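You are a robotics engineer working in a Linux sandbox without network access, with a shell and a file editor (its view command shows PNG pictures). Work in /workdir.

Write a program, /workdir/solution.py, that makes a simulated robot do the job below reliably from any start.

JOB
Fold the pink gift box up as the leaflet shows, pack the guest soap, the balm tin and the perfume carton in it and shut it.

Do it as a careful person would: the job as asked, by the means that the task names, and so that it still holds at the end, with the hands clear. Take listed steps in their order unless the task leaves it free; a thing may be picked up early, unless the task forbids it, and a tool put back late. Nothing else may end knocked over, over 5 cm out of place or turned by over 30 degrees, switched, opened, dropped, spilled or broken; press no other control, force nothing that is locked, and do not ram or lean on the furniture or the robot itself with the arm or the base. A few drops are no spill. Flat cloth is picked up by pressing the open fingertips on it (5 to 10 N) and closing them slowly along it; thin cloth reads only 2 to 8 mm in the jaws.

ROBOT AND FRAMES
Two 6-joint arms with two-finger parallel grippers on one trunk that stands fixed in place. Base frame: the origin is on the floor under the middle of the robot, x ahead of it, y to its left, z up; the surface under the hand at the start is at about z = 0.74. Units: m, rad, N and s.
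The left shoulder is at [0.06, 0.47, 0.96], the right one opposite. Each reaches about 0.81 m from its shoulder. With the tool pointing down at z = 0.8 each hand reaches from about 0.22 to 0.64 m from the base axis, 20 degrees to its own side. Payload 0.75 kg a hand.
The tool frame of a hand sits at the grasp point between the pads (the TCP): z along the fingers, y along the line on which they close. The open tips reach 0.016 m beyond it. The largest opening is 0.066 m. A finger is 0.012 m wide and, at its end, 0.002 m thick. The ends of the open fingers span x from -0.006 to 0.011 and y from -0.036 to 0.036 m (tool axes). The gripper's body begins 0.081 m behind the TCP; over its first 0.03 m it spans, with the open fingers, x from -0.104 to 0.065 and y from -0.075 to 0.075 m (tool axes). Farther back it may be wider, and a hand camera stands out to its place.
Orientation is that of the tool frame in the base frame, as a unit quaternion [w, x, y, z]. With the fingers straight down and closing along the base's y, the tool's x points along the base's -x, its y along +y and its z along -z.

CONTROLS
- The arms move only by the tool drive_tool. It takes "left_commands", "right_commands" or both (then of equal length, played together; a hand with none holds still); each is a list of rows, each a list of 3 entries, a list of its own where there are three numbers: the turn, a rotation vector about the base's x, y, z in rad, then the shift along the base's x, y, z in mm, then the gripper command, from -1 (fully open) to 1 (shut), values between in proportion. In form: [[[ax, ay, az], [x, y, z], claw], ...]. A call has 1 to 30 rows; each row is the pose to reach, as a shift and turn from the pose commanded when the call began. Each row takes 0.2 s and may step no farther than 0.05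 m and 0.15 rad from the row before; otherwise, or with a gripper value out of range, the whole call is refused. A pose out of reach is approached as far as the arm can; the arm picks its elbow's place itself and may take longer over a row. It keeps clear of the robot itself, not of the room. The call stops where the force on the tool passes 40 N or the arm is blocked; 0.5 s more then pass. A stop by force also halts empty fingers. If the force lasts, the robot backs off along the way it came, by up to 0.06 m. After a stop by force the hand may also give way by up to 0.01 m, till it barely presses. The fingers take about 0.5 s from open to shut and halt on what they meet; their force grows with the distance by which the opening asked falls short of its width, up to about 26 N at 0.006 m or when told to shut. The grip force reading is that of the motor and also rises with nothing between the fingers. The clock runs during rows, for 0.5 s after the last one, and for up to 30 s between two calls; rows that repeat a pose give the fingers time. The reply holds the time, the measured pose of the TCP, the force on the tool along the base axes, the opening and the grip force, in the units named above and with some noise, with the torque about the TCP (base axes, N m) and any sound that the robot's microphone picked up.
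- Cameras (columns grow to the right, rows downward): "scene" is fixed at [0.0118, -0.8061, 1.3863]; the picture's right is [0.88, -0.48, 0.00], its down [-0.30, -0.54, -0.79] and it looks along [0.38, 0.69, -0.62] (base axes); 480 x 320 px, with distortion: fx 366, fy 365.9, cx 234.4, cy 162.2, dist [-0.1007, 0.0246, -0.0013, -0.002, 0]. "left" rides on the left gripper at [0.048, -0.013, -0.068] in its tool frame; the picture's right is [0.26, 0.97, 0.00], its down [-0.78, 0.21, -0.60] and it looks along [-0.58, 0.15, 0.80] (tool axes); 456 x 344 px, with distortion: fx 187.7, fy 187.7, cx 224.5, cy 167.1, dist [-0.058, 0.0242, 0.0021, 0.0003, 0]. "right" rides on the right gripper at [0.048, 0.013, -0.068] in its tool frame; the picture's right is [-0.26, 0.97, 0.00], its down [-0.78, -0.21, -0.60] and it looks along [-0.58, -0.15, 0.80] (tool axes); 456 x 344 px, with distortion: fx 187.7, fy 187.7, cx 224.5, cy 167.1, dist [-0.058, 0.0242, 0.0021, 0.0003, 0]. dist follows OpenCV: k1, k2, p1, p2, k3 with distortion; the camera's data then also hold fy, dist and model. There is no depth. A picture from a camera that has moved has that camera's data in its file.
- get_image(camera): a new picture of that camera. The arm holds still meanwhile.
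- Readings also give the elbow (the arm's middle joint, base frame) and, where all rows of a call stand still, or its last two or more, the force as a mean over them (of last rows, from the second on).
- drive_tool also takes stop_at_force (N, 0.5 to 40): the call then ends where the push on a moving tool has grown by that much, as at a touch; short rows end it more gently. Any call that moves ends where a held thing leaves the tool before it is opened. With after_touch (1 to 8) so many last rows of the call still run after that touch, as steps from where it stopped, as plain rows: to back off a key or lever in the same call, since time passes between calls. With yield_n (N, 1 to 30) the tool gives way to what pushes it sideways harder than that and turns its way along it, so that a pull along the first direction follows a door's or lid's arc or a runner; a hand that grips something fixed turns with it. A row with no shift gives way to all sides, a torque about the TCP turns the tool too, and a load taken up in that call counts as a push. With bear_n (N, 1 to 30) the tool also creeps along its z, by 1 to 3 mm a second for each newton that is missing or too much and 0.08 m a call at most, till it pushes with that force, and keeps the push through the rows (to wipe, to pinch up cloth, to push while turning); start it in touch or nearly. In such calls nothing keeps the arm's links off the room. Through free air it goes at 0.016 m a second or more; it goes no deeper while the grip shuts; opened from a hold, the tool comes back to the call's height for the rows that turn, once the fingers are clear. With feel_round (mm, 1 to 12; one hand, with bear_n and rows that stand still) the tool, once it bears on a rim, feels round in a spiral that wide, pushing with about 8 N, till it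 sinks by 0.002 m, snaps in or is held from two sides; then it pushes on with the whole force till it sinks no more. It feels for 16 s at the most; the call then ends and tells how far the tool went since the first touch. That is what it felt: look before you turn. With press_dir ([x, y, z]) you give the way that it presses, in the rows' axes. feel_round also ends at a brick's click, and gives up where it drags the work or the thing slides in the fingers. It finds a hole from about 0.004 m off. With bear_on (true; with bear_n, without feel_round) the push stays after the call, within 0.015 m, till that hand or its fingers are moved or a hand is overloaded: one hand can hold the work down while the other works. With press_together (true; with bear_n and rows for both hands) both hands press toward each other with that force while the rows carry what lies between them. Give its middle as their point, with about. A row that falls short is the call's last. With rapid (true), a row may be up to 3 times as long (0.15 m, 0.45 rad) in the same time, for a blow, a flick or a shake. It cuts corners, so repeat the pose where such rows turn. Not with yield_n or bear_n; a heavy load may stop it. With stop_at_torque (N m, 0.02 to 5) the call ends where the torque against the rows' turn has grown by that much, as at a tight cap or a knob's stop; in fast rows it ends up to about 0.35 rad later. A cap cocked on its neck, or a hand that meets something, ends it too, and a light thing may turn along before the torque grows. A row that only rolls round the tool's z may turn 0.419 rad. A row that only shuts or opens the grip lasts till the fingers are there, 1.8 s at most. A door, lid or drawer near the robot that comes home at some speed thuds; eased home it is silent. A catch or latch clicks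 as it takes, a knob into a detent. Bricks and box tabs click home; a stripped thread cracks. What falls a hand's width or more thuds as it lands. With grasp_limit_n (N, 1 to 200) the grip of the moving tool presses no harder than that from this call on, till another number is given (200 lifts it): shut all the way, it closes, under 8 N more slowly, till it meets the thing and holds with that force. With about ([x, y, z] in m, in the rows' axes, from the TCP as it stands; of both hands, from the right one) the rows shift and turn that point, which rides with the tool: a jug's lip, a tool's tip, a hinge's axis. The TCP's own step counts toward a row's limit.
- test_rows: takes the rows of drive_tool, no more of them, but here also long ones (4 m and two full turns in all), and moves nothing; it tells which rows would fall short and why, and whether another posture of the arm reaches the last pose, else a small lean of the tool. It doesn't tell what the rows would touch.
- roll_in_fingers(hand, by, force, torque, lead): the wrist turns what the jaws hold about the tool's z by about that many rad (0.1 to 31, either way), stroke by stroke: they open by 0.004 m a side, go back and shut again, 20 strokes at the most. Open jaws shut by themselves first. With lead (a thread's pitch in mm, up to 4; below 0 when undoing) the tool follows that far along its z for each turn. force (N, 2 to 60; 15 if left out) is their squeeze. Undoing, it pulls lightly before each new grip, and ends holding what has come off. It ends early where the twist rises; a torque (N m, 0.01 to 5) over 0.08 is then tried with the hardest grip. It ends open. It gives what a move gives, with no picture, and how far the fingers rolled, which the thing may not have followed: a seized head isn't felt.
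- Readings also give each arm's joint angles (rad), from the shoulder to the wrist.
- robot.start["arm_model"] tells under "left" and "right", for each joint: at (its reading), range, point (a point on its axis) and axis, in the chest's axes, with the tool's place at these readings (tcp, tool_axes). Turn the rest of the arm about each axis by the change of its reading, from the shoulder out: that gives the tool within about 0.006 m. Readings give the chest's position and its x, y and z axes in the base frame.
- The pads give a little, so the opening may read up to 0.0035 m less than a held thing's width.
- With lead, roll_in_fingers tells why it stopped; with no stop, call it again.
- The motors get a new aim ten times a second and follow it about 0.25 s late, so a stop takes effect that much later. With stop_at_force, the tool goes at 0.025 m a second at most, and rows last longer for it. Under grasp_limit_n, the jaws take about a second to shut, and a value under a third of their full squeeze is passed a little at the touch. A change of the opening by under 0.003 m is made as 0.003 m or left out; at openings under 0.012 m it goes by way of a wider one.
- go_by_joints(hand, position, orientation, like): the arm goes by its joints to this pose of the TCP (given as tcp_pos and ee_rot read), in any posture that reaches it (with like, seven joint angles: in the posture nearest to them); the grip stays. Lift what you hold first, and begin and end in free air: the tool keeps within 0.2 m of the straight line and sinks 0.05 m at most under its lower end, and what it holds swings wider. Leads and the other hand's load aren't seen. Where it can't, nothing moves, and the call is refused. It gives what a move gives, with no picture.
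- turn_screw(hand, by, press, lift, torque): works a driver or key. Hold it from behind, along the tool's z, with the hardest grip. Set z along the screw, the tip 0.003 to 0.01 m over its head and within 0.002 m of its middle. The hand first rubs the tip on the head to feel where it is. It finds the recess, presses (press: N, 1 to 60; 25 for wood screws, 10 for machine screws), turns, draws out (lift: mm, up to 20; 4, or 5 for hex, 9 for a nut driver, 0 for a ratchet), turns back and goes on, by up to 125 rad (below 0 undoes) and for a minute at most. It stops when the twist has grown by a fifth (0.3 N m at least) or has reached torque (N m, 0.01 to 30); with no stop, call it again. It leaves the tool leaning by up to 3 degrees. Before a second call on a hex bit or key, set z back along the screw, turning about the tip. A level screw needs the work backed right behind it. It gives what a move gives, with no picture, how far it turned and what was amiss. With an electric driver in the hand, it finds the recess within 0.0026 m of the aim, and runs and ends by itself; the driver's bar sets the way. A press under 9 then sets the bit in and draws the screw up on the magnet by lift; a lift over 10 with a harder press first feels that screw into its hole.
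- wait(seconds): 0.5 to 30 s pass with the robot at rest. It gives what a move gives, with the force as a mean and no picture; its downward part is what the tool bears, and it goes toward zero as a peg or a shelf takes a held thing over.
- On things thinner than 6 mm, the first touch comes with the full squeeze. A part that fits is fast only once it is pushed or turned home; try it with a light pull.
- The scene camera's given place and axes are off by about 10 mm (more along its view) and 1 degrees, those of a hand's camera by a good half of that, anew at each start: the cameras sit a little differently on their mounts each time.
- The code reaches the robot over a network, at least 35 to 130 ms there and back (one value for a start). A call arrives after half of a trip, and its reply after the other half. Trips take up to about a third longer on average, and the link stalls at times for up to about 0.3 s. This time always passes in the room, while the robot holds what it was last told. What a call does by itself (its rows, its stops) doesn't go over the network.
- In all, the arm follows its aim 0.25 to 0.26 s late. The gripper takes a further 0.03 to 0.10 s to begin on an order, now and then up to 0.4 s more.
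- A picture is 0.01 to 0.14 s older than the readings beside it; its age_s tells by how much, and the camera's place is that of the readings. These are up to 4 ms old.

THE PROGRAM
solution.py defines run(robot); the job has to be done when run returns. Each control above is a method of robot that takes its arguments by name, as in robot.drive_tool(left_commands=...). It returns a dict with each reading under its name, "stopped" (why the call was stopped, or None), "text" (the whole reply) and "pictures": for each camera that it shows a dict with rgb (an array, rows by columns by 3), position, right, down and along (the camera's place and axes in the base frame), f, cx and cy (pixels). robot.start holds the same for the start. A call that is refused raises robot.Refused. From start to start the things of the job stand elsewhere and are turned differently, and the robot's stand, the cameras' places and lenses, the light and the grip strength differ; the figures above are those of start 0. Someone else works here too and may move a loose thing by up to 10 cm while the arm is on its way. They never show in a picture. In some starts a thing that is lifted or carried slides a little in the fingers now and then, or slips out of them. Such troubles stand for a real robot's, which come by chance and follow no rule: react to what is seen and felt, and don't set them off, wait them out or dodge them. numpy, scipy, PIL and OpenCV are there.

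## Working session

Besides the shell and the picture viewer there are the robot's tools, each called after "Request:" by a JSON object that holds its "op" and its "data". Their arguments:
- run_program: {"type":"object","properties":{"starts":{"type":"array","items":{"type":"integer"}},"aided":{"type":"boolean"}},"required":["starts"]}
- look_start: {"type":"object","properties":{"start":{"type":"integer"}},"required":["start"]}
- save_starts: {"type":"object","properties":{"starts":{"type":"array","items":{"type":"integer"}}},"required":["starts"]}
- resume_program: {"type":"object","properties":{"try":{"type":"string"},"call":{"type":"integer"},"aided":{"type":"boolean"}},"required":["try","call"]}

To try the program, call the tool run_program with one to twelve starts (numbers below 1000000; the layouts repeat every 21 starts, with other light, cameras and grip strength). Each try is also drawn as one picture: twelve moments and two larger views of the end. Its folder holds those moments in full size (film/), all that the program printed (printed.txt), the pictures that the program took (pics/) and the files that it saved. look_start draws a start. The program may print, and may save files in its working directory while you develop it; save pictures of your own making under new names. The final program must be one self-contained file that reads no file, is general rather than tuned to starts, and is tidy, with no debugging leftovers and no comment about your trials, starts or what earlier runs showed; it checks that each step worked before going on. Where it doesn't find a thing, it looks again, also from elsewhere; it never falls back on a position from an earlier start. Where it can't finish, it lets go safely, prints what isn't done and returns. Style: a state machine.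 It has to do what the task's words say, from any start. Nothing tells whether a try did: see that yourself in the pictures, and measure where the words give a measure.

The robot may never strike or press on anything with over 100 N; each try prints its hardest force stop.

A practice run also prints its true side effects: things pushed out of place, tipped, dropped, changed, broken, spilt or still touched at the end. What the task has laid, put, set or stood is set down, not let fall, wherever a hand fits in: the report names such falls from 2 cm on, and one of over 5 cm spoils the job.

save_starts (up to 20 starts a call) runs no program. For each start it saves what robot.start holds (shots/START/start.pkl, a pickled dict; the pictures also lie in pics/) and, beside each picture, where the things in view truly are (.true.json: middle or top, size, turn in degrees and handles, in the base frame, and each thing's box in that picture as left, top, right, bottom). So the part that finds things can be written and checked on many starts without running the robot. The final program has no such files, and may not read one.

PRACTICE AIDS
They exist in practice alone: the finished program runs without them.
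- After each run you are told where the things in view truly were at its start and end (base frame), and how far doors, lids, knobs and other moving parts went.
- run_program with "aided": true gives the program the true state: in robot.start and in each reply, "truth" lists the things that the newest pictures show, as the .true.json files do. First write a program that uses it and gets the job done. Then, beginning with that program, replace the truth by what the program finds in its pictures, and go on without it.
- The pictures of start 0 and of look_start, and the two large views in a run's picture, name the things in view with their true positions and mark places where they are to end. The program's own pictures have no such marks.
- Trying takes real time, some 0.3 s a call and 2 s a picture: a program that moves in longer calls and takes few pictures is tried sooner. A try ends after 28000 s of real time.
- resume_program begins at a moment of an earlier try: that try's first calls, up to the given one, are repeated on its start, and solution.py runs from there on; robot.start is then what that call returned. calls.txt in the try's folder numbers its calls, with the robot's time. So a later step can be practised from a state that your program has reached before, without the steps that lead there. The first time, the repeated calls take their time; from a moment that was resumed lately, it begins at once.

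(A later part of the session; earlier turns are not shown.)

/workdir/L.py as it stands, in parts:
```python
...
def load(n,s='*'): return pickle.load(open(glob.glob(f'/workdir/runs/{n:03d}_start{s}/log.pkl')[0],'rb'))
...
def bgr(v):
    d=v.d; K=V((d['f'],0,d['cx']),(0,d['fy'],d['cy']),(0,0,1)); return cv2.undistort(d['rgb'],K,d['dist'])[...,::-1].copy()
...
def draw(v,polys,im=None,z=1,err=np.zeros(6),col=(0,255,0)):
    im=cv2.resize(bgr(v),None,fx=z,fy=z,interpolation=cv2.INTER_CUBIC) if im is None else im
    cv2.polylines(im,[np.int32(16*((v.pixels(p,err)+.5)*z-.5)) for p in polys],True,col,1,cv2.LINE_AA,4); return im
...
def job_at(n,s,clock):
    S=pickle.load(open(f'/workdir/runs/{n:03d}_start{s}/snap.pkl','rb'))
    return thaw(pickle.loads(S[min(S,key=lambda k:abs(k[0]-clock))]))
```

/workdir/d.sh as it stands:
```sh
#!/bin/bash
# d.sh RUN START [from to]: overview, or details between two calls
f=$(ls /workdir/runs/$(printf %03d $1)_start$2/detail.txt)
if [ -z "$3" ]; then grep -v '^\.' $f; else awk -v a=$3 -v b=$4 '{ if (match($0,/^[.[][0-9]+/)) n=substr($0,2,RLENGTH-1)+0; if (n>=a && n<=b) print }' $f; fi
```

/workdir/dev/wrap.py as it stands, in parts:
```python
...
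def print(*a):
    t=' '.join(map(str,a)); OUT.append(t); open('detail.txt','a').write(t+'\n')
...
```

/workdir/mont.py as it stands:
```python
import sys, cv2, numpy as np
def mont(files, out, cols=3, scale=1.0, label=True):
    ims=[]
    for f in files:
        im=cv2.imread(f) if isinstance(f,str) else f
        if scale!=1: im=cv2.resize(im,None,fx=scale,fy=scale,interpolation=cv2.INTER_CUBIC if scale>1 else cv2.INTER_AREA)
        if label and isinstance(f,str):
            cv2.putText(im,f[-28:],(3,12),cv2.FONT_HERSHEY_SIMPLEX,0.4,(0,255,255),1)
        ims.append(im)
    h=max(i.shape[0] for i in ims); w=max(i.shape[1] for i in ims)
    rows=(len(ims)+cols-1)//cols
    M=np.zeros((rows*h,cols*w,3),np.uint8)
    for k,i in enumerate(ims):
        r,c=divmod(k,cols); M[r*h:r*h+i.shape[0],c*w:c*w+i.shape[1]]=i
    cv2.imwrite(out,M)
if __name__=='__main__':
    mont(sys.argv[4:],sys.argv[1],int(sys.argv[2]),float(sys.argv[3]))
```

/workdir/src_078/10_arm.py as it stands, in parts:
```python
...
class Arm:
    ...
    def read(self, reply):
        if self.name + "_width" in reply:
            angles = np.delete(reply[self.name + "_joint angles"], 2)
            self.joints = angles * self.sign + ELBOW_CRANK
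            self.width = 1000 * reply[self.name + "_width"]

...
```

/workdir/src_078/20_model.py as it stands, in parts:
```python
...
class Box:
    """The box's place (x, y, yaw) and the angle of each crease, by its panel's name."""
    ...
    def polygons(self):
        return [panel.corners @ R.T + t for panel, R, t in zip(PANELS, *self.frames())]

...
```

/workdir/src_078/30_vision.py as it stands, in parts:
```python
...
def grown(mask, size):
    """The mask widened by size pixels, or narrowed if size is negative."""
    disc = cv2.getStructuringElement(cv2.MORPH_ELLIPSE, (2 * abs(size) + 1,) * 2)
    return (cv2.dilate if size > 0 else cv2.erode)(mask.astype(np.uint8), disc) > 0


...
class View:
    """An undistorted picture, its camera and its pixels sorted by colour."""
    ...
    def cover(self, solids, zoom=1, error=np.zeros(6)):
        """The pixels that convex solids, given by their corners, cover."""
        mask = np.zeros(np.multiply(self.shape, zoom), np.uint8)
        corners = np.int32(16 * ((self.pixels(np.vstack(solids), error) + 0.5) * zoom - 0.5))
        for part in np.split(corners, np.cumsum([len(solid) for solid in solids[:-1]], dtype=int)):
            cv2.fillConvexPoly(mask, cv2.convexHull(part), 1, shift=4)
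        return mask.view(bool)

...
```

```bash
cd /workdir && for d in runs/075_start* runs/078_start*; do echo -n "$(basename $d) "; awk '/^\[/{st=$3} /hovermis/{h=1; next} h==1 && /fold_on_lid/{match($0,/e\[[^]]*\]/); n=split(substr($0,RSTART+2,RLENGTH-3),a," "); match($0,/tilt=[0-9]+/); printf "%s ez=%s %s; ", substr($3,1,1), a[3], substr($0,RSTART,RLENGTH)} {h=0} END{print ""}' $d/detail.txt; done; ./d.sh 78 1110 395 425 | cut -c1-170
```

```text
075_start126 l ez=-0.8 tilt=10; r ez=-6.1 tilt=15; r ez=-8.5 tilt=17; 
075_start128 l ez=-1.5 tilt=12; r ez=-1.2 tilt=12; r ez=-5.3 tilt=15; 
075_start129 l ez=-6.2 tilt=13; r ez=-4.9 tilt=12; r ez=-5.2 tilt=10; 
075_start131 l ez=-5.7 tilt=14; r ez=-5. tilt=14; r ez=-7.7 tilt=15; 
075_start134 l ez=-5.7 tilt=15; r ez=-1.8 tilt=12; r ez=-5.6 tilt=14; 
075_start136 l ez=-3.2 tilt=13; r ez=0.1 tilt=11; r ez=-7.3 tilt=17; 
075_start138 l ez=0.2 tilt=8; r ez=-6.4 tilt=14; r ez=-8. tilt=14; 
075_start139 l ez=-4.7 tilt=14; r ez=-5.9 tilt=15; r ez=-7.4 tilt=17; 
075_start146 l ez=-5.7 tilt=14; r ez=-6.9 tilt=15; r ez=-6.6 tilt=15; 
078_start1002 l ez=-5.7 tilt=14; r ez=-5.9 tilt=14; r ez=-6.2 tilt=15; r ez=-5.2 tilt=14; r ez=-5.6 tilt=14; r ez=-7.1 tilt=15; r ez=-7.6 tilt=15; 
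078_start1011 l ez=-4.6 tilt=13; r ez=-5.4 tilt=14; r ez=-5.4 tilt=12; 
078_start1037 l ez=-5.4 tilt=15; r ez=-1.8 tilt=12; r ez=-5.7 tilt=15; 
078_start1053 
078_start1088 l ez=-6. tilt=15; r ez=-5.7 tilt=15; r ez=-5.9 tilt=14; 
078_start1091 l ez=-5.3 tilt=15; r ez=-7.2 tilt=16; r ez=-8. tilt=15; 
078_start1110 l ez=-7.4 tilt=15; r ez=-6.9 tilt=15; r ez=-7.1 tilt=15; r ez=-5.4 tilt=11; 
078_start1127 l ez=-5.4 tilt=13; r ez=-0.7 tilt=11; r ez=-3.2 tilt=11; 
078_start202 l ez=-6.3 tilt=15; r ez=-7.4 tilt=17; r ez=-5.9 tilt=16; 
[395] 825.4 turn
[395] 825.4 wings
.395 hover:1497 l[-26.7 112.9 86.8] e[-2.7 1.3 -1.5] w0.0 |
.396 hovermis 0.002
.397 fold_on_lid:2084 l[-26.6 115.9 10.9] e[-2.6 -1.2 -7.4] w0.0 | @=(400,2,-90) tilt=15
.398 slip_under:1826 r[112.8 158.7 30.8] e[0.8 -0.7 1.3] w39.6 |
.399 slip_under:1828 r[97.2 162.1 16.9] e[4.2 2.6 -0.5] w39.6 |
.400 fold_on_lid:2086 l[-23.9 118.2 6.3] e[0.1 -0.3 0.9] w0.0 | @=(402,2,-90) tilt=21 lid=0 w+=8
.401 swing:1839 r[87.1 164.7 29.3] e[10.9 5.3 -5.9] w40.6 | @=(403,2,-90) w+=39
.402 swing:1841 r[39.6 158.1 15.6] e[-1.3 -1.4 1.8] w39.6 | w+=172
.403 swing:1842 r[109.6 159.2 79.6] e[-0.4 -0.2 -5. ] w39.6 | w+=91
.404 fold_on_lid:2088 l[-24.4 110.6 32.2] e[-0.4 -1. -1.1] w0.0 | @=(399,1,-90) tilt=0
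.405 look:1519 r[122. 34. 172.2] e[1.4 1. -0.9] w66.0 l[-68.4 33.6 170.3] e[-1. 1. -2.8] w65.8 |
  LOOK err[-3.9 -3.9  0.4] mis 0.001 back 24/21 be- 90/100 w+ 95/91 |
[408] 852.7 wings
.408 hover:1497 r[22.9 107.4 89.1] e[-1.1 -2.9 0.1] w0.0 |
.409 hovermis 0.001
.410 fold_on_lid:2084 r[27.4 114.6 9.8] e[3.4 -2.5 -6.9] w0.0 | @=(402,1,-90) tilt=15
.411 slip_under:1826 l[-111.2 158.8 29.1] e[0.8 -0.6 -2. ] w40.1 |
.412 slip_under:1828 l[-101.8 167.1 19.9] e[-8.7 7.6 0.9] w40.1 | tilt=14
.413 fold_on_lid:2086 r[25.1 117.3 3. ] e[1.1 -1.2 -0.8] w0.0 | @=(404,1,-90) tilt=21 w+=88
.414 swing:1839 l[-63.8 148. 34.9] e[12.4 -11.4 -1.8] w40.1 |
.415 swing:1841 l[-32.7 152.3 15.1] e[8.1 -7.1 -0.3] w39.8 |
.416 swing:1842 l[-112.2 158.3 79.4] e[-2.2 -1.1 -6.7] w40.1 |
.417 fold_on_lid:2088 r[24.7 111.2 32.1] e[0.7 0.9 -1.9] w0.0 | @=(401,2,-90) tilt=0
.418 look:1519 r[66. 35.4 173.7] e[0.2 3.2 0.6] w66.0 l[-121. 30.6 170.6] e[1.4 -2.8 -2.5] w66.0 |
  LOOK err[-5.9 -3.7  0.1] mis 0.001 back 24/21 be- 90/100 w+ 95/88 w- -3/0 |
[421] 879.2 wings
.421 hover:1497 r[24.1 111. 85.3] e[0.1 0.5 -3.2] w0.0 |
.422 hovermis 0.000
.423 fold_on_lid:2084 r[26.5 117.1 9.5] e[2.5 0. -7.1] w0.0 | @=(403,2,-90) tilt=15
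.424 slip_under:1826 l[-112. 158. 29.9] e[0. -1.4 -1.2] w40.6 |
.425 slip_under:1828 l[-101. 166.6 20.1] e[-8. 7.2 1.1] w40.6 |
```

```bash
cd /workdir && ./d.sh 78 1110 480 548 | cut -c1-190
```

```text
.480 put:1633 r[49.3 5.2 62.8] e[0.3 -1. -2.5] w33.6 |
.481 hovermis 0.003
.482 set_down:1647 r[48.7 5. 9.1] e[-0.3 -1.2 -1.6] w33.8 |
.483 set_down:1649 r[47.3 3.9 5.9] e[-1.7 -2.3 -4.9] w40.8 |
.484 set_down:1650 r[48.7 4.1 79.4] e[-0.3 -2.1 -1.3] w65.8 |
.486 pack:2118 r[48.9 5.3 141.6] e[-0.1 -0.9 -2.4] w65.8 |
.487 look:1519 r[-72.2 -66.1 205.4] e[0.1 -1.7 2.3] w65.8 l[-72.8 122.2 202.5] e[2.1 -1.6 -0.6] w65.5 |
  LOOK err[-6.8 -3.6 -0.8] mis 0.000 flap 69/64 be- 90/100 w+ 95/88 w- 97/92 |
[490] 1022.1 pack
.490 rest:1478 r[-93.4 -327.3 307.1] e[-0.7 -1.5 3.7] w65.8 l[-102. 358.1 308.3] e[-0.3 1.9 4.3] w65.5 |
.491 pick:1604 l[189.1 460.9 76.4] e[0.5 1. -1.4] w65.5 |
  GIFT balm tin [560.5 440.   18.5] [-0.5 -6.  51.5]
.493 pick:1614 l[186.8 458.2 7. ] e[-0.7 0.1 -0.7] w61.4 |
.494 pick:1617 l[187.3 449. 7.3] e[-0.2 -9. -0.5] w43.4 |
.495 put:1633 l[3.8 -0.7 98.6] e[-1.6 -1.7 -3.6] w43.2 |
.496 hovermis 0.002
.497 set_down:1647 l[9. 0.3 13.8] e[3.6 -0.6 3. ] w43.2 |
.498 set_down:1649 l[7.9 2. 10.3] e[2.4 1.1 -0.5] w50.2 |
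.499 set_down:1650 l[2.5 0.8 76.4] e[-2.9 -0.1 -4.3] w66.0 |
.501 pack:2118 l[2.8 0.1 140.2] e[-2.6 -0.8 -3.8] w66.0 |
.502 look:1519 r[-72.4 -64.1 203.6] e[-0.1 0.3 0.5] w65.8 l[-73.7 124.1 205.5] e[1.2 0.4 2.4] w66.0 |
  LOOK err[-7.1 -3.5 -0.8] mis 0.000 flap 69/64 be- 90/100 w+ 95/88 w- 97/92 |
[505] 1052.2 pack
[505] 1052.2 shut
.505 hover:1497 r[1.6 -42. 75.6] e[1.6 -2. -1.5] w29.8 |
.506 hovermis 0.066
Trouble at 'shut': the box isn't where it was
[507] 1057.3 recover
.507 let_go:1488 r[1.1 -107.7 113.7] e[-0.2 -1. 1.3] w41.8 |
.508 rest:1478 r[-92.7 -327.6 308. ] e[-0.2 -1.8 4.6] w65.8 |
.510 rest:1478 l[-102.8 357.7 306.7] e[-1.3 1.6 2.7] w66.0 |
.512 look:1519 r[-73.1 -76.7 173. ] e[-0.8 -2.3 -0.1] w65.8 l[-75.2 113. 173.8] e[-0.2 -0.7 0.7] w66.0 |
  LOOK err[-6.5 -3.1 -0.9] mis 0.000 back 21/20 lid -3/-0 flap 70/64 be- 90/100 w+ 95/88 w- 97/92 |
[515] 1074.2 shut
.515 hover:1497 r[-0.3 -38.8 77.2] e[-0.3 1.3 0.1] w29.8 |
.516 hovermis 0.074
Trouble at 'shut': the box isn't where it was
[517] 1079.1 recover
.517 let_go:1488 r[-1.2 -103.5 115.5] e[-0.9 0.2 2.2] w41.8 |
.518 rest:1478 r[-92.1 -327.3 308.2] e[0.2 -0.8 4.8] w65.8 |
.520 rest:1478 l[-103.7 354.5 308.9] e[-0.8 -1. 4.9] w66.0 |
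.522 look:1519 r[-71.4 -75. 173.3] e[0.7 -0.4 0.2] w65.8 l[-76.3 111.1 172.6] e[-1.2 -2.5 -0.5] w66.0 |
  LOOK err[-6.4 -2.8 -0.8] mis 0.003 back 21/20 lid -2/-0 flap 75/64 be- 90/100 w+ 95/88 w- 97/92 |
[525] 1096.1 shut
.525 hover:1497 r[-1.5 -39.8 78.3] e[-1.5 0.3 1.1] w29.8 |
.526 hovermis 0.069
Trouble at 'shut': the box isn't where it was
[527] 1101.2 recover
.527 let_go:1488 r[-2.6 -103.9 115.4] e[-1.2 0.8 1. ] w41.8 |
.528 rest:1478 r[-94.8 -326.7 307.6] e[-1.8 -0.1 4.2] w65.8 |
.530 rest:1478 l[-103.1 355.9 308.7] e[-0.9 0.5 4.7] w66.0 |
.532 look:1519 r[-72.5 -76.2 174.5] e[-0.2 -1.8 1.4] w65.8 l[-74. 113.4 173.3] e[0.9 -0.4 0.2] w66.0 |
  LOOK err[-7.  -2.9 -0.8] mis 0.000 back 21/20 lid -3/-0 flap 70/64 be- 90/100 w+ 95/88 w- 97/92 |
[535] 1118.5 shut
.535 hover:1497 r[0.4 -41. 75.5] e[0.4 -0.9 -1.6] w29.8 |
.536 hovermis 0.059
Trouble at 'shut': the box isn't where it was
[537] 1123.6 recover
.537 let_go:1488 r[0.1 -106. 112.9] e[-0.4 -0.2 1. ] w41.8 |
.538 rest:1478 r[-93.3 -327.3 307.8] e[-1.1 -0.8 4.4] w65.8 |
.540 rest:1478 l[-103.3 354.1 308.1] e[-1.4 -1.3 4.1] w66.0 |
.542 look:1519 r[-71.6 -75.8 172.8] e[0.6 -1.3 -0.3] w65.8 l[-73.6 112.7 175.7] e[1.4 -0.9 2.6] w66.0 |
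  LOOK err[-6.8 -2.8 -0.8] mis 0.006 back 21/20 lid -1/-0 flap 78/64 be- 90/100 w+ 95/88 w- 97/92 |
[545] 1140.8 shut
Gave up: 4 tries failed at shutting the lid. Not done: shutting the lid.
.545 rest:1478 r[-92.6 -326.1 306.1] e[-0.1 0.5 2.6] w65.8 |
.547 rest:1478 l[-102.9 356.3 308.2] e[-0.8 1. 4.2] w66.0 |
calls 549 pics 165 cpu 18 clock 1149.3
```

```bash
cd /workdir && cat sm.py; python3 sm.py 78 1110 506; ls -t view | head -3; for d in runs/07[58]_start*; do echo -n "$(basename $d) "; awk '/^\[/{st=$3} /hovermis/{if ($3>0.02) printf "%s:%s ", st,$3} END{print ""}' $d/detail.txt; done
```

```text
from L import *
# sm.py RUN START call ... (triples): show what contradicts the model
a=sys.argv[1:]; ims=[]
for n,s,i in zip(a[::3],a[1::3],a[2::3]):
    vs,k,T=look_at(load(int(n),s),int(i)); b=Box(k['out'])
    for v in vs:
        mask=v.cover(b.polygons()); labels=cv2.connectedComponents(np.uint8(grown(v.pink,-1)))[1]
        card=np.isin(labels,labels[mask])&(labels>0); im=draw(v,b.polygons())
        im[grown(mask,-2)&v.table]=(0,255,255); im[card&~grown(mask,2)]=(0,0,255); ims.append(im)
mont(ims,'view/a.png',2,1)
a.png
ends75.png
rows.pkl
075_start126 
075_start128 
075_start129 
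075_start131 
075_start134 
075_start136 ears:0.028 
075_start138 ears:0.022 
075_start139 
075_start146 
078_start1002 ears:0.031 
078_start1011 ears:0.039 pack:0.032 
078_start1037 sides:0.033 ears:0.021 
078_start1053 
078_start1088 
078_start1091 
078_start1110 ears:0.035 ears:0.030 shut:0.066 shut:0.074 shut:0.069 shut:0.059 
078_start1127 ears:0.023 
078_start202 sides:0.029 ears:0.027 
```

```bash
cd /workdir && cat > hv.py <<'P'
from L import *
# hv.py RUN START call ... (triples): picture at that call with the model of the last look
def view_at(n,s,i,L=None):
    L=L or load(n,s); j=job_at(n,s,L[i]['r'].get('clock') or L[i-1]['r']['clock'])
    c,d=list(L[i]['r']['pictures'].items())[0]; arm={a.name:a for a in j.arms}[c]
    for l in L[i-4:i+1]: arm.read(l['r'])
    k=i
    while 'look' not in L[k]: k-=1
    v=View(d,arm,j.rig.casts[c]); v.d=d
    return v,Box(L[k]['look']['out']),j
def show(v,b):
    mask=v.cover(b.polygons()); labels=cv2.connectedComponents(np.uint8(grown(v.pink,-1)))[1]
    card=np.isin(labels,labels[mask])&(labels>0); im=draw(v,b.polygons())
    im[grown(mask,-2)&v.table]=(0,255,255); im[card&~grown(mask,2)]=(0,0,255); return im
if __name__=='__main__':
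    a=sys.argv[1:]; ims=[]
    for n,s,i in zip(a[::3],a[1::3],a[2::3]):
        v,b,j=view_at(int(n),s,int(i)); ims+=[bgr(v),show(v,b)]
    mont(ims,'view/a.png',2,1.3)
P
python3 hv.py 78 1110 506
```

```text
(no output)
```

View /workdir/view/a.png

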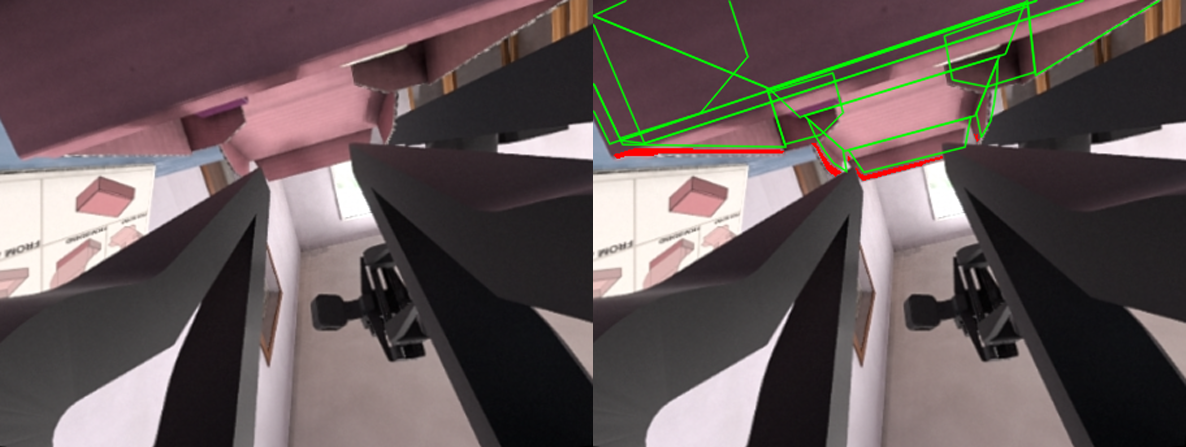

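```bash
cd /workdir && ./d.sh 78 1053 | grep -v GIFT | cut -c1-170 | sed -n '/sides/,$p' | head -75
```

```text
[105] 178.6 sides
  LOOK err[ 2.6  1.2 -0.7] mis 0.000 s+ 17/18 |
  LOOK err[ 1.4  1.5 -0.8] mis 0.000 s+ 76/71 |
[129] 228.8 sides
  LOOK err[ 3.1  1.9 -0.1] mis 0.000 s+ 76/71 s- 14/13 |
  LOOK err[2.3 2.  0.1] mis 0.000 s+ 76/69 s- 72/70 |
[155] 281.0 sides
[155] 281.0 ears
  LOOK err[ 2.3  1.7 -0.7] mis 0.000 s+ 73/70 |
[165] 304.3 ears
  LOOK err[2.1 2.1 0.1] mis 0.000 s+ 74/71 |
[175] 329.8 ears
[175] 329.8 turn
  LOOK err[ 2.3  2.2 -0.3] mis 0.000 s- 73/70 |
[184] 344.5 turn
[184] 344.5 sides
[184] 344.5 ears
  LOOK err[ 2.1  1.9 -0.6] mis 0.000 s- 73/70 |
[194] 367.9 ears
  LOOK err[ 2.7  1.8 -0.3] mis 0.000 s- 73/71 |
[204] 393.4 ears
[204] 393.4 turn
  LOOK err[ 1.9  1.9 -0.1] mis 0.000 s- 74/71 |
[213] 409.1 turn
[213] 409.1 sides
[213] 409.1 ears
[213] 409.1 advance
[216] 412.8 clear
[216] 412.8 turn
  LOOK err[1.  1.6 0.2] mis 0.000 s- 74/71 |
[225] 434.1 turn
[225] 434.1 hook
  LOOK err[ 2.3  0.5 -0.3] mis 0.000 top 8/1 inner 0/10 |
  LOOK err[ 2.9 -1.2 -0. ] mis 0.000 front -11/0 top 83/8 inner 0/75 s+ 74/69 s- 74/68 |
[255] 500.0 hook
[255] 500.0 front
  LOOK err[ 1.8 -0.1 -0.1] mis 0.000 front -2/12 top 83/8 inner 0/70 s+ 74/69 s- 74/68 |
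  LOOK err[ 1.1  1.2 -0.1] mis 0.000 front 39/43 top 45/13 inner 36/64 s+ 74/71 s- 74/71 fe+ 90/69 fe- 90/72 |
[296] 599.4 front
[296] 599.4 turn
  LOOK err[ 1.1  0.8 -0.6] mis 0.000 top 45/13 inner 36/64 s- 74/71 fe+ 90/69 fe- 90/75 |
[305] 618.2 turn
[305] 618.2 hook
[305] 618.2 front
   STOP stopped in row 2 (right hand): the held thing left the tool; the commanded pose is now the measured one ['lock:2003', 'work:1458', 'go:1454', 'move:2254']
  LOOK err[  11.7 -125.9  -71. ] mis 0.166 front 111/52 top 84/27 inner 95/64 s+ 105/71 s- 89/71 fe+ 90/73 fe- 90/74 |
  LOOK err[ 18.7 -10.7   2. ] mis 0.130 front 67/52 top 83/27 inner 95/64 back 32/1 s- 80/71 fe+ 94/73 fe- 90/74 be- 0/72 |
  LOOK err[ 21.2 -10.    2.3] mis 0.117 front 72/52 top 82/27 inner 95/64 back 24/1 s+ 81/71 s- 89/71 fe+ 90/73 fe- 90/74 be- 0/72 w- 24/1 |
Trouble at 'front': the box doesn't look as it should
[342] 694.0 recover
  LOOK err[  11.5 -132.7  -69.9] mis 0.172 front 117/52 top 84/27 inner 95/64 s+ 98/71 s- 89/71 fe+ 90/73 fe- 90/74 |
  LOOK err[ 27.2 -15.    2. ] mis 0.145 front 82/52 top 78/27 inner 95/64 back 32/1 fe+ 85/73 fe- 90/74 be- 0/72 |
  LOOK err[ 35.6 -12.    3. ] mis 0.127 front 93/52 top 78/27 inner 95/64 back 36/1 s- 87/71 fe+ 89/73 fe- 90/74 be+ 75/70 be- 0/72 w+ 8/0 w- 24/1 |
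Trouble at 'recover': the box doesn't look as it should
[355] 710.4 recover
  LOOK err[ -18.1 -117.4  -80.6] mis 0.163 front 106/52 top 84/27 inner 95/64 s+ 107/71 s- 89/71 fe+ 90/73 fe- 90/74 |
  LOOK err[ 19.8 -10.3   2.6] mis 0.126 front 69/52 top 83/27 inner 95/64 back 32/1 s- 81/71 fe+ 94/73 fe- 62/74 be- 0/72 |
  LOOK err[23.8 -9.7  2.6] mis 0.117 front 75/52 top 81/27 inner 95/64 back 25/1 s+ 81/71 s- 88/71 fe- 90/74 be- 0/72 w- 24/1 |
Trouble at 'recover': the box doesn't look as it should
[368] 726.4 recover
  LOOK err[   8.3 -133.5  -72.4] mis 0.174 front 116/52 top 84/27 inner 95/64 s+ 105/71 s- 89/71 fe+ 90/73 fe- 90/74 |
  LOOK err[ 26.6 -15.4   2.2] mis 0.136 front 82/52 top 79/27 inner 95/64 back 32/1 s- 84/71 fe+ 86/73 fe- 68/74 be- 0/72 |
  LOOK err[ 26.2 -10.1   2.6] mis 0.120 front 80/52 top 80/27 inner 95/64 back 24/1 s+ 83/71 s- 89/71 fe+ 90/73 be- 0/72 w+ 8/0 w- 16/1 |
Trouble at 'recover': the box doesn't look as it should
[381] 742.6 recover
  LOOK err[   9.2 -131.6  -72.2] mis 0.175 front 116/52 top 84/27 inner 95/64 s+ 99/71 s- 89/71 fe+ 90/73 fe- 90/74 |
  LOOK err[17.1 -9.8  2.7] mis 0.131 front 67/52 top 84/27 inner 96/64 back 32/1 s- 80/71 fe+ 92/73 fe- 90/74 be- 0/72 |
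  LOOK err[25.5 -9.7  3. ] mis 0.117 front 79/52 top 80/27 inner 95/64 back 25/1 s+ 79/71 s- 88/71 fe+ 90/73 be- 0/72 w- 16/1 |
Trouble at 'recover': the box doesn't look as it should
[394] 758.8 recover
  LOOK err[  15.  -123.9  -71. ] mis 0.178 front 114/52 top 84/27 inner 95/64 s+ 99/71 s- 89/71 fe+ 90/73 fe- 90/74 |
  LOOK err[17.4 -9.   2.5] mis 0.126 front 66/52 top 84/27 inner 95/64 back 32/1 s- 80/71 fe+ 91/73 fe- 90/74 be- 0/72 |
  LOOK err[ 35.2 -12.    3.3] mis 0.150 front 93/52 top 78/27 inner 95/64 back 44/1 s- 89/71 fe+ 89/73 fe- 86/74 be- 0/72 w- 18/1 |
Trouble at 'recover': the box doesn't look as it should
[407] 774.5 recover
```

View /workdir/runs/078_start1053/film.png

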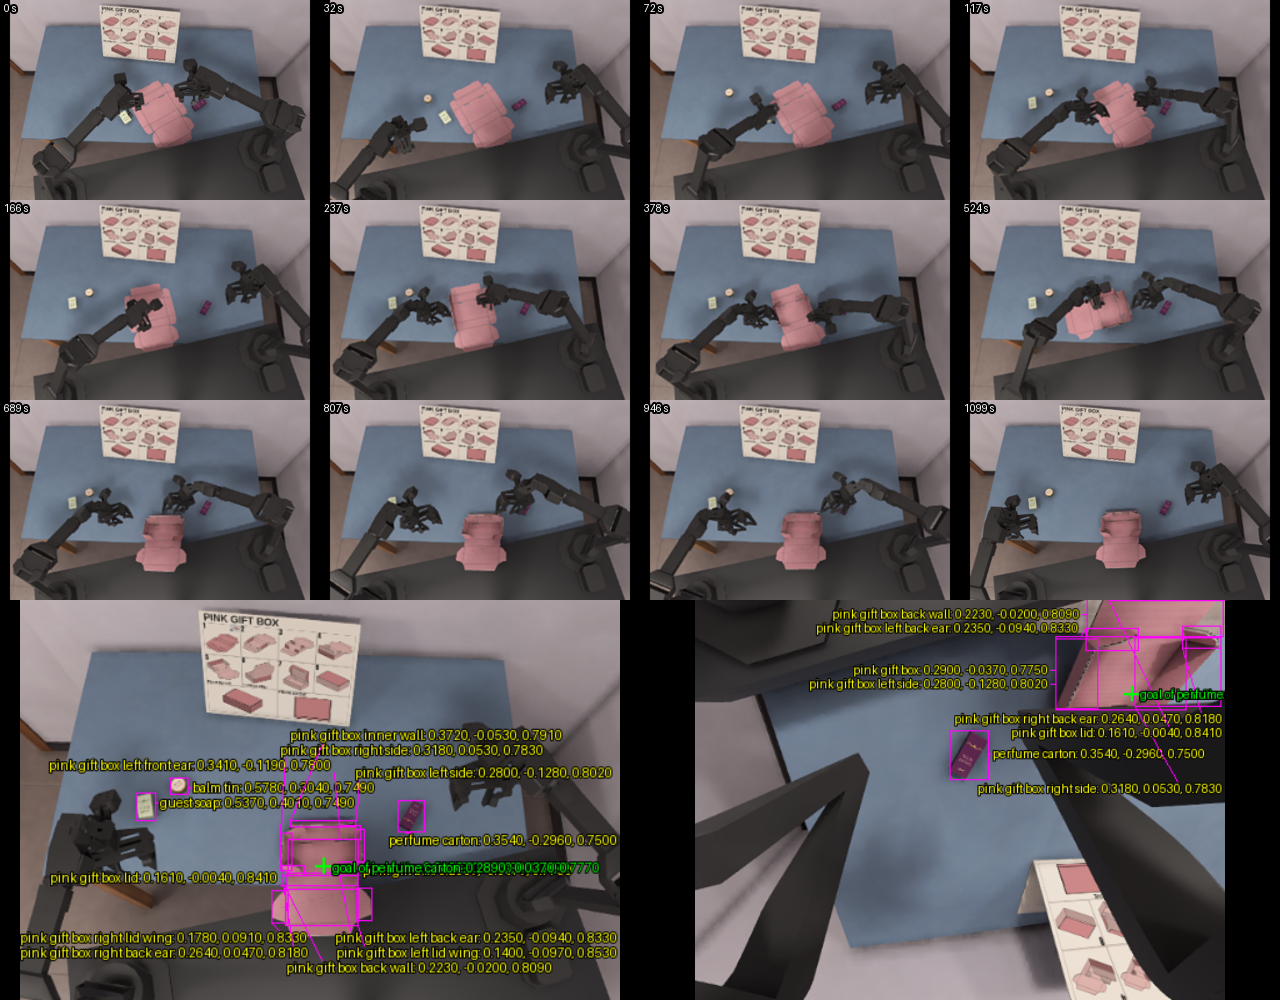

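```bash
cd /workdir && ./d.sh 78 1053 225 335 | cut -c1-160 | grep -v -E "hovermis|look:|rest:"
```

```text
[225] 434.1 turn
[225] 434.1 hook
.225 hover:1497 r[3. -125.6 67.5] e[0.5 0.4 0.5] w55.0 |
.227 lever:1805 r[1.7 -125. 2.4] e[-0.8 -1.4 1.2] w53.0 |
.228 lever:1807 r[3.4 -124.6 2.9] e[0.9 -4.5 1.5] w41.6 | @=(404,-1,1)
.229 lever:1814 r[4.6 -123.4 12.6] e[2.1 -2.1 0.3] w38.8 | top=4 inner=23
.230 lever:1818 r[4.4 -126.8 26.2] e[1.9 -0.5 0.8] w52.2 | @=(404,0,1) top=0 inner=8
.231 lever:1805 r[2.9 -121.7 3.1] e[0.4 -1.6 1.4] w58.8 |
.232 lever:1807 r[3.4 -123.2 2.2] e[0.9 -6.6 0.2] w50.2 | @=(404,-1,1)
.233 lever:1807 r[4.3 -120.6 2.3] e[1.8 -4. -0.1] w47.8 | @=(405,1,1)
.234 lever:1814 r[5.9 -115.9 15.3] e[3.4 -0. -0.5] w43.8 | top=15 inner=28
.235 lever:1818 r[3.6 -123.4 24. ] e[1.1 -0.9 -1.3] w58.2 | @=(405,3,1) top=1 inner=10
  LOOK err[ 2.3  0.5 -0.3] mis 0.000 top 8/1 inner 0/10 |
.239 hover:1497 l[1.2 -68.5 73.2] e[-1.3 1.5 -1.7] w0.0 |
.241 pin:1503 l[2.5 -68.6 4.5] e[-0. 1.4 -0.4] w0.0 |
.242 slip_under:1826 r[4. -135.7 33. ] e[1.5 -0.5 0.4] w50.0 |
.243 slip_under:1828 r[4.3 -113.9 19.4] e[1.8 -0.7 -1. ] w50.2 | @=(405,2,1) top=3
.244 swing:1839 r[4.5 -108.9 31.4] e[2. -2.1 -1.2] w50.8 | top=12 inner=21
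.245 swing:1841 r[4.7 -103.4 38.8] e[2.2 -3.3 -2.9] w51.0 | top=18 inner=27
.246 swing:1842 r[3.4 -133.7 89.2] e[0.9 -0.5 1.6] w50.0 | top=4 inner=10
.247 slip_under:1826 r[3.9 -154.4 15.5] e[1.4 -0.6 -0.3] w0.0 |
.248 slip_under:1828 r[3.6 -139.9 1.9] e[1.1 -8.1 -1.8] w0.0 | inner=8
.249 swing:1839 r[14.8 -119.7 26.4] e[12.3 -9.8 4.6] w0.0 | @=(408,7,3) top=19 inner=36
.250 swing:1841 r[5.9 -82.5 11.4] e[3.4 -5.7 -2.6] w0.0 | top=16 inner=145 fe+=76
.251 swing:1842 r[4.5 -152.4 70.7] e[2. -0.7 -0.1] w0.0 | top=8 inner=75 s+=69 s-=68 fe+=73
  LOOK err[ 2.9 -1.2 -0. ] mis 0.000 front -11/0 top 83/8 inner 0/75 s+ 74/69 s- 74/68 |
[255] 500.0 hook
[255] 500.0 front
.255 hover:1497 l[28. 37.5 74.4] e[0.5 1.5 -0.6] w0.0 |
.257 pin:1503 l[27.2 38.2 3.8] e[-0.3 2.2 -1.2] w0.0 |
.258 lift_front:1939 r[-36.6 -104.4 32.6] e[0.9 1.1 -0.1] w30.2 |
.259 lift_front:1940 r[-34.9 -82.4 54.8] e[2.6 -6.4 -1.5] w3.2 | front=32 top=10 inner=72
.260 lift_front:1942 r[-35. -98.8 70.4] e[2.5 -2.3 -1.2] w29.6 | front=12 top=8 inner=70
  LOOK err[ 1.8 -0.1 -0.1] mis 0.000 front -2/12 top 83/8 inner 0/70 s+ 74/69 s- 74/68 |
.264 reach_over_side:1972 l[75.8 11.4 79.6] e[-1.7 1.8 -2.1] w65.8 |
.265 reach_over_side:1973 l[77.5 12.2 10.5] e[-0.1 2.6 -0.3] w64.8 | @=(409,4,3)
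.266 roll:1950 r[1.9 -113.3 34.9] e[-0.6 0.5 -0.5] w65.8 |
.267 roll:1951 r[2.1 -56.9 46.2] e[-0.4 -0.8 -4.7] w66.0 | front=43
.268 draw_side:1980 l[66.7 13.8 11. ] e[2.5 4.3 1.7] w43.2 | @=(407,7,2) front=47 s+=92 fe+=88
.269 roll:1955 r[-1.2 -39.4 56.4] e[-3.7 3.1 -2.1] w66.0 | @=(407,8,2) front=84 inner=68 s-=66 fe-=93
.270 roll:1957 r[-3.2 -42.5 45. ] e[-5.7 5.1 -2.2] w39.8 | front=90 top=6 inner=65 fe+=90 fe-=101
.271 roll:1958 r[-4.2 -40.5 44. ] e[-6.7 5.2 1.5] w35.2 | top=9 s-=68 fe-=103
.272 release_side:1984 l[73.4 11.6 77.4] e[-1.1 2. -4.1] w59.6 | @=(405,11,2) inner=70 s+=75
.273 reach_over_side:1972 l[-79.6 9.9 81.4] e[-2. 0.4 -0.3] w65.6 | @=(405,12,2) front=88 inner=72 s-=70 fe-=101
.274 reach_over_side:1973 l[-78. 13.1 10.7] e[-0.4 3.5 -0. ] w64.2 | @=(405,13,2) fe+=88
.275 roll:1961 r[-6.4 -39.1 44.7] e[-8.9 8.1 -1.5] w38.6 | front=86 s+=73 fe-=96
.276 draw_side:1980 l[-67.9 12.1 10.1] e[-3.7 2.5 0.7] w40.8 | @=(407,14,3) s-=92 fe-=90
.277 roll:1963 r[-6.2 -31.1 43.4] e[-8.7 11.3 7.9] w35.4 | @=(410,16,4) front=91 inner=79 s-=88 fe+=100 fe-=104
.278 release_side:1984 l[-75.8 10.4 81. ] e[-1.3 0.8 -0.4] w59.6 | inner=86 s+=76
.280 roll:1968 r[-5.2 -33.6 30.9] e[-7.7 9.3 0.9] w34.0 | front=91 top=14 inner=103 s-=80 fe+=91 fe-=91
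.281 roll:1968 r[-5.1 -32.7 29.7] e[-7.6 11.9 4.5] w29.6 | top=18 inner=106
.282 roll:1968 r[-4.6 -34.5 27.5] e[-7.1 13.1 5.8] w26.4 | front=89 top=22 inner=110 s+=82 s-=82 fe+=89 fe-=89
.283 roll:1968 r[-3.9 -36. 25.7] e[-6.4 14.3 6.5] w24.4 | inner=114
.284 lock:1991 r[-3.3 -37.2 23.8] e[-5.8 12.8 10.6] w19.8 | top=32 inner=118 s+=85 s-=85
.285 lock:1995 r[-1.6 -47.5 3.7] e[-4.1 2.5 -2.9] w26.8 | @=(413,2,4) top=21 inner=122
.286 lock:1996 r[1.4 -49. 3.2] e[-1.1 1. -3.5] w25.6 | @=(417,2,4) inner=124
.287 lock:1995 r[0.6 -48.3 4.3] e[-1.9 1.7 -2.4] w26.4 | @=(415,27,3) front=51 top=11 inner=74 s+=71 s-=71 fe+=73 fe-=75
.288 lock:1996 r[2.2 -44.2 7.3] e[-0.3 5.8 0.7] w4.0 | @=(418,19,3) front=81 top=3 inner=24 s+=67 s-=67 fe+=85 fe-=85
.289 lock:1998 r[0. -48.9 6.5] e[-2.5 1.1 -5.7] w4.0 | @=(415,15,3)
.290 lock:1999 r[0.7 -48.2 86.7] e[-1.8 1.8 -3.4] w29.6 | @=(415,26,3) front=52 top=10 inner=47 fe+=73 fe-=74
.291 lock:2002 r[0.7 -40.2 75.6] e[0.7 -0.1 -1.9] w29.6 | @=(415,32,4) inner=58
.292 lock:2003 r[-1.3 -39.8 77.3] e[-1.3 0.3 -0.2] w29.6 | @=(414,36,2) front=43 top=13 inner=64 s+=71 s-=71 fe+=69 fe-=72
  LOOK err[ 1.1  1.2 -0.1] mis 0.000 front 39/43 top 45/13 inner 36/64 s+ 74/71 s- 74/71 fe+ 90/69 fe- 90/72 |
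[296] 599.4 front
[296] 599.4 turn
.297 hover:1497 l[-93.3 22.1 73.2] e[-0.7 -0.4 -0.4] w29.6 |
.299 turn:1773 l[-90. 22.9 22.9] e[2.6 0.4 -0.6] w2.2 | @=(413,37,2) s-=82 fe-=77
.300 turn:1775 l[-99.3 -10.7 24.6] e[-1.3 0.7 -1. ] w2.0 | @=(403,0,1) fe-=79
.301 turn:1777 l[-93.6 23.1 71.7] e[-1.1 0.6 -1.8] w30.0 | @=(404,0,1) s-=71 fe-=75
  LOOK err[ 1.1  0.8 -0.6] mis 0.000 top 45/13 inner 36/64 s- 74/71 fe+ 90/69 fe- 90/75 |
[305] 618.2 turn
[305] 618.2 hook
[305] 618.2 front
.305 reach_over_side:1972 l[74.8 11.4 79.6] e[-2.8 1.8 -2.1] w66.0 |
.306 reach_over_side:1973 l[75.6 12.6 10.5] e[-2. 3. -0.2] w65.6 |
.307 roll:1950 r[2.6 -112.7 36. ] e[0.1 1.1 0.6] w65.6 | @=(404,-1,1)
.308 roll:1951 r[-2.8 -48.9 52.2] e[-5.3 7.2 1.3] w66.0 | front=66 s+=66 s-=67 fe+=78 fe-=78
.309 draw_side:1980 l[66.6 13.3 9.9] e[2.5 3.8 0.6] w43.0 | @=(403,0,1) s+=92 fe+=89
.310 roll:1955 r[-3.9 -37.9 57. ] e[-6.4 4.6 -1.5] w66.0 | @=(403,1,1) front=90 top=11 inner=58 fe-=102
.311 roll:1957 r[-4.7 -42.3 45.5] e[-7.2 5.3 -1.6] w39.2 | @=(402,3,0)
.312 roll:1958 r[-4.2 -41.3 43.8] e[-6.7 4.5 1.3] w35.0 | top=14 s-=69
.313 release_side:1984 l[72.3 11.2 76.4] e[-2.3 1.7 -5.1] w60.2 | @=(401,5,0) inner=63 s+=78 fe+=91
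.314 reach_over_side:1972 l[-78.5 10. 81.2] e[-0.9 0.5 -0.6] w66.0 | @=(401,6,0) front=88 inner=65 s+=75 fe+=89
.315 reach_over_side:1973 l[-77.8 12.8 10.6] e[-0.2 3.2 -0.2] w64.2 | @=(400,6,0) fe-=100
.316 roll:1961 r[-5.9 -39.3 44.9] e[-8.4 7.9 -1.3] w38.8 | top=12 inner=62 fe-=97
.317 draw_side:1980 l[-68.4 11.7 10. ] e[-4.2 2.1 0.7] w40.8 | @=(403,7,1) s-=92 fe-=90
.318 roll:1963 r[-3.6 -32.6 42.3] e[-6.1 9.7 6.8] w35.8 | @=(406,10,2) front=92 top=10 inner=78 s-=87 fe+=99 fe-=109
.319 release_side:1984 l[-75. 11. 80.] e[-0.4 1.5 -1.4] w60.2 | top=13 inner=85 s+=78 fe-=103
.321 roll:1968 r[-3.9 -37. 28.8] e[-6.4 5.9 -1.2] w33.6 | top=21 inner=104 fe+=89
.322 roll:1968 r[-3.6 -36.9 25.4] e[-6.1 7.6 0.3] w29.2 | @=(406,7,2) top=25 inner=107 s-=82
.323 roll:1968 r[-2.6 -38.3 23.3] e[-5.1 9.3 1.7] w24.6 | top=30 inner=112 s+=84 s-=84
.324 roll:1968 r[-2.7 -40.6 19.6] e[-5.2 9.7 0.4] w21.4 | top=34 inner=116
.325 lock:1991 r[-1.2 -43.9 16.5] e[-3.7 6.1 3.4] w10.4 | @=(407,8,1) front=91 top=51 inner=123 s+=87 s-=87
.326 lock:1998 r[-0.1 -45.6 15.2] e[-2.6 4.4 3. ] w8.4 | @=(408,8,1) top=58 inner=121
.327 lock:1999 r[1.2 -49.2 87. ] e[-1.3 0.8 -3.2] w31.2 | @=(410,-8,1) tilt=4 front=86 top=37 inner=103
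.328 lock:2002 r[0.5 -39.9 75.8] e[0.5 0.1 -1.7] w30.2 | @=(361,-23,74) tilt=22 front=89 top=40 inner=115 back=2
   STOP stopped in row 2 (right hand): the held thing left the tool; the commanded pose is now the measured one ['lock:2003', 'work:1458', 'go:1454', 'move:2254
.332 lock:2003 r[-0.8 -39.3 76.6] e[-0.8 0.8 -0.9] w30.4 | @=(359,-25,77) tilt=18 inner=112 lid=3
  LOOK err[  11.7 -125.9  -71. ] mis 0.166 front 111/52 top 84/27 inner 95/64 s+ 105/71 s- 89/71 fe+ 90/73 fe- 90/74 |
```

```bash
cd /workdir && for d in runs/0{62,72,74,75,78}_start*; do echo -n "$(basename $d) "; awk '/^\[/{st=$3} st=="hook" && /LOOK/{match($0,/top [-0-9]+\/[-0-9]+( inner [-0-9]+\/[-0-9]+)?/); printf "%s; ", substr($0,RSTART,RLENGTH)} st=="hook" && / pin:/{print_pin=1; match($0,/l\[[^]]*\]/); printf "pin%s ", substr($0,RSTART+1,RLENGTH-1)} END{print ""}' $d/detail.txt; done
```

```text
062_start10 top 5/7; pin[2.9 -68.3 3.5] top 75/72; 
062_start13 top 7/8; pin[2.6 -68.9 3.8] top 73/70; 
062_start15 top 8/7; pin[2.5 -69.1 4.1] top 75/71 inner 0/4; 
062_start18 top 9/7 inner 0/4; pin[3.6 -68.2 3.7] top 76/69 inner 0/5; 
062_start2 top 9/7 inner 0/4; pin[3.1 -69. 3.4] top 77/70 inner 0/5; 
062_start21 top 7/8; pin[2.3 -68.5 3.9] top 74/72; 
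062_start24 top 7/7; pin[2.7 -68.4 4.1] top 76/72; 
062_start33 top 6/6; pin[2. -70.5 4.4] top 74/70; 
062_start7 top 8/7; pin[1.7 -70.9 4.4] top 76/71 inner 0/4; 
072_start1012 top 4/0 inner 0/10; pin[2.3 -68.8 4. ] top 76/56 inner 0/22; 
072_start1015 top 6/6; pin[1. -69.8 2.4] top 77/70 inner 0/4; 
072_start1048 top 9/6 inner 0/4; pin[2.9 -69.8 4.8] top 73/69 inner 0/6; 
072_start1059 top 7/7; pin[3.7 -69.5 3.7] top 73/69; 
072_start1074 top 6/6; pin[2.2 -69.4 3.8] top 75/70 inner 0/4; 
072_start1089 top 9/5 inner 0/7; pin[1. -69.5 3.4] top 78/67 inner 0/9; 
072_start1121 top 8/2 inner 0/9; pin[1.5 -70.8 3.9] top 80/60 inner 0/20; 
072_start114 top 8/7; pin[1.2 -68.5 3.1] top 74/70 inner 0/5; 
074_start126 top 7/8; pin[3.2 -71.2 4.4] top 73/72; 
074_start127 top 10/7 inner 0/5; pin[2.9 -69.3 3.1] top 75/68 inner 0/6; 
074_start131 top 8/7; pin[2.4 -69.6 4.5] top 74/70; 
074_start132 top 8/6 inner 0/4; pin[2.6 -68.8 3.9] top 75/71 inner 0/5; 
074_start136 top 6/8; pin[3.7 -70.7 3.4] top 75/72; 
074_start138 top 8/6; pin[2.1 -68.8 3.4] top 75/70 inner 0/5; 
074_start140 top 8/6; pin[3.2 -68.8 3.9] top 77/72; 
074_start142 top 6/4 inner 0/7; pin[2.3 -69.2 4.4] top 77/68 inner 0/10; 
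074_start146 top 10/6 inner 0/5; pin[3.7 -69.1 4.2] top 74/68 inner 0/6; 
075_start126 top 8/9; pin[1.8 -69.3 3.7] top 72/71; 
075_start128 top 6/8; pin[1.9 -69.3 2.6] top 75/71; 
075_start129 top 9/2 inner 0/9; pin[3.4 -68.8 3.7] top 78/58 inner 0/20; 
075_start131 top 8/7; pin[3. -69.9 4.5] top 75/71 inner 0/4; 
075_start134 top 7/7; pin[2.7 -68.6 3.5] top 76/71; 
075_start136 top 7/8; pin[2.8 -70.2 2.9] top 75/72; 
075_start138 top 8/7; pin[1.8 -69.5 3.8] top 76/71 inner 0/5; 
075_start139 top 7/8; pin[2.1 -68.2 3. ] top 74/71; 
075_start146 top 9/6; pin[1.6 -69. 4. ] top 75/70 inner 0/5; 
078_start1002 top 4/5; pin[3.6 -70.2 3.3] top 80/73 inner 0/5; 
078_start1011 top 3/6; pin[1.8 -68.6 3.5] top 78/72; 
078_start1037 top 7/7; pin[2.3 -68.6 3.2] top 77/71 inner 0/5; 
078_start1053 top 8/1 inner 0/10; pin[2.5 -68.6 4.5] top 83/8 inner 0/75; 
078_start1088 top 7/7; pin[2.7 -68.1 3.7] top 73/70; 
078_start1091 top 5/7; pin[4.1 -70. 2.9] top 74/71; 
078_start1110 top 7/0 inner 0/8; pin[3.3 -70. 4.2] top 55/40 inner 0/15; pin[2.3 -69.6 2.9] top 76/62 inner 0/15; 
078_start1127 top 9/1 inner 0/9; pin[4.3 -69.8 4.3] top 78/58 inner 0/22; 
078_start202 top 7/10; pin[1.4 -68.9 3.7] top 77/73; 
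```

```bash
cd /workdir; cat > su.py <<'P'
import glob,re,sys
import numpy as np
from collections import defaultdict
D=defaultdict(list)
for n in sys.argv[1:]:
  for d in sorted(glob.glob(f'runs/{int(n):03d}_start*')):
    st='';k=0;c=0
    for l in open(d+'/detail.txt'):
        if l[0]=='[': st=l.split()[2]; c=0
        if ' slip_under' in l:
            m=re.search(r'([rl])\[([^\]]*)\] e\[([^\]]*)\] w([\d.]+)',l); ln=int(l.split()[1].split(':')[1])
            if c==0: l0=ln
            c+=1
            if ln==l0: continue
            p=np.array(m[2].split(),float); e=np.array(m[3].split(),float); ax=0 if st in('sides','wings') else 1
            D[st,m[1],float(m[4])>5,ln-l0].append((e[ax]*np.sign(p[ax]),e[2],d[5:]))
for k,v in sorted(D.items()):
    a=np.array([x[:2] for x in v]); v.sort(reverse=True)
    print(k,len(v),'short',np.percentile(a[:,0],[0,50,90]).round(1),'ez',np.percentile(a[:,1],[0,50,100]).round(1),[(x[0],x[1],x[2].replace('_start',':')) for x in v[:3]])
P
python3 su.py 72 74 75 78 | sed 's/np.float64//g'
```

```text
('flap', 'l', True, 2) 42 short [-1.9  0.4  1.6] ez [-1.   0.8  1.7] [((9.1), (-1.0), '078:1110'), ((2.5), (-0.3), '074:146'), ((2.4), (0.8), '074:126')]
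('hook', 'r', False, 2) 28 short [-5.8  9.3 11. ] ez [-3.8 -2.4  1.8] [((11.9), (-2.6), '078:1002'), ((11.7), (-2.9), '078:202'), ((11.2), (-2.0), '078:1011')]
('hook', 'r', True, 2) 28 short [-3.2  1.4  3.2] ez [-2.2 -0.5  1.3] [((4.5), (-1.6), '075:128'), ((3.9), (-0.4), '078:1110'), ((3.6), (-1.3), '078:1088')]
('sides', 'l', True, 2) 27 short [-3.2 -1.6 -0.8] ez [-1.6  0.   2.2] [((2.3), (0.3), '078:1002'), ((-0.5), (0.1), '075:129'), ((-0.6), (-0.3), '078:1053')]
('sides', 'r', True, 2) 27 short [-3.2 -1.7 -1.2] ez [-1.7 -0.2  0.8] [((-0.8), (-0.0), '075:126'), ((-1.1), (0.7), '074:132'), ((-1.1), (-0.8), '078:1053')]
('wings', 'l', True, 2) 38 short [-1.5  2.7  8.2] ez [-1.7 -0.2  1.7] [((10.2), (1.5), '078:1002'), ((9.8), (0.9), '078:1002'), ((8.7), (1.7), '078:1002')]
('wings', 'r', True, 2) 31 short [-1.1  2.5  5.5] ez [-2.4 -1.1  0.5] [((6.6), (-1.6), '074:146'), ((6.4), (-0.2), '074:142'), ((5.5), (-0.1), '075:129')]
```

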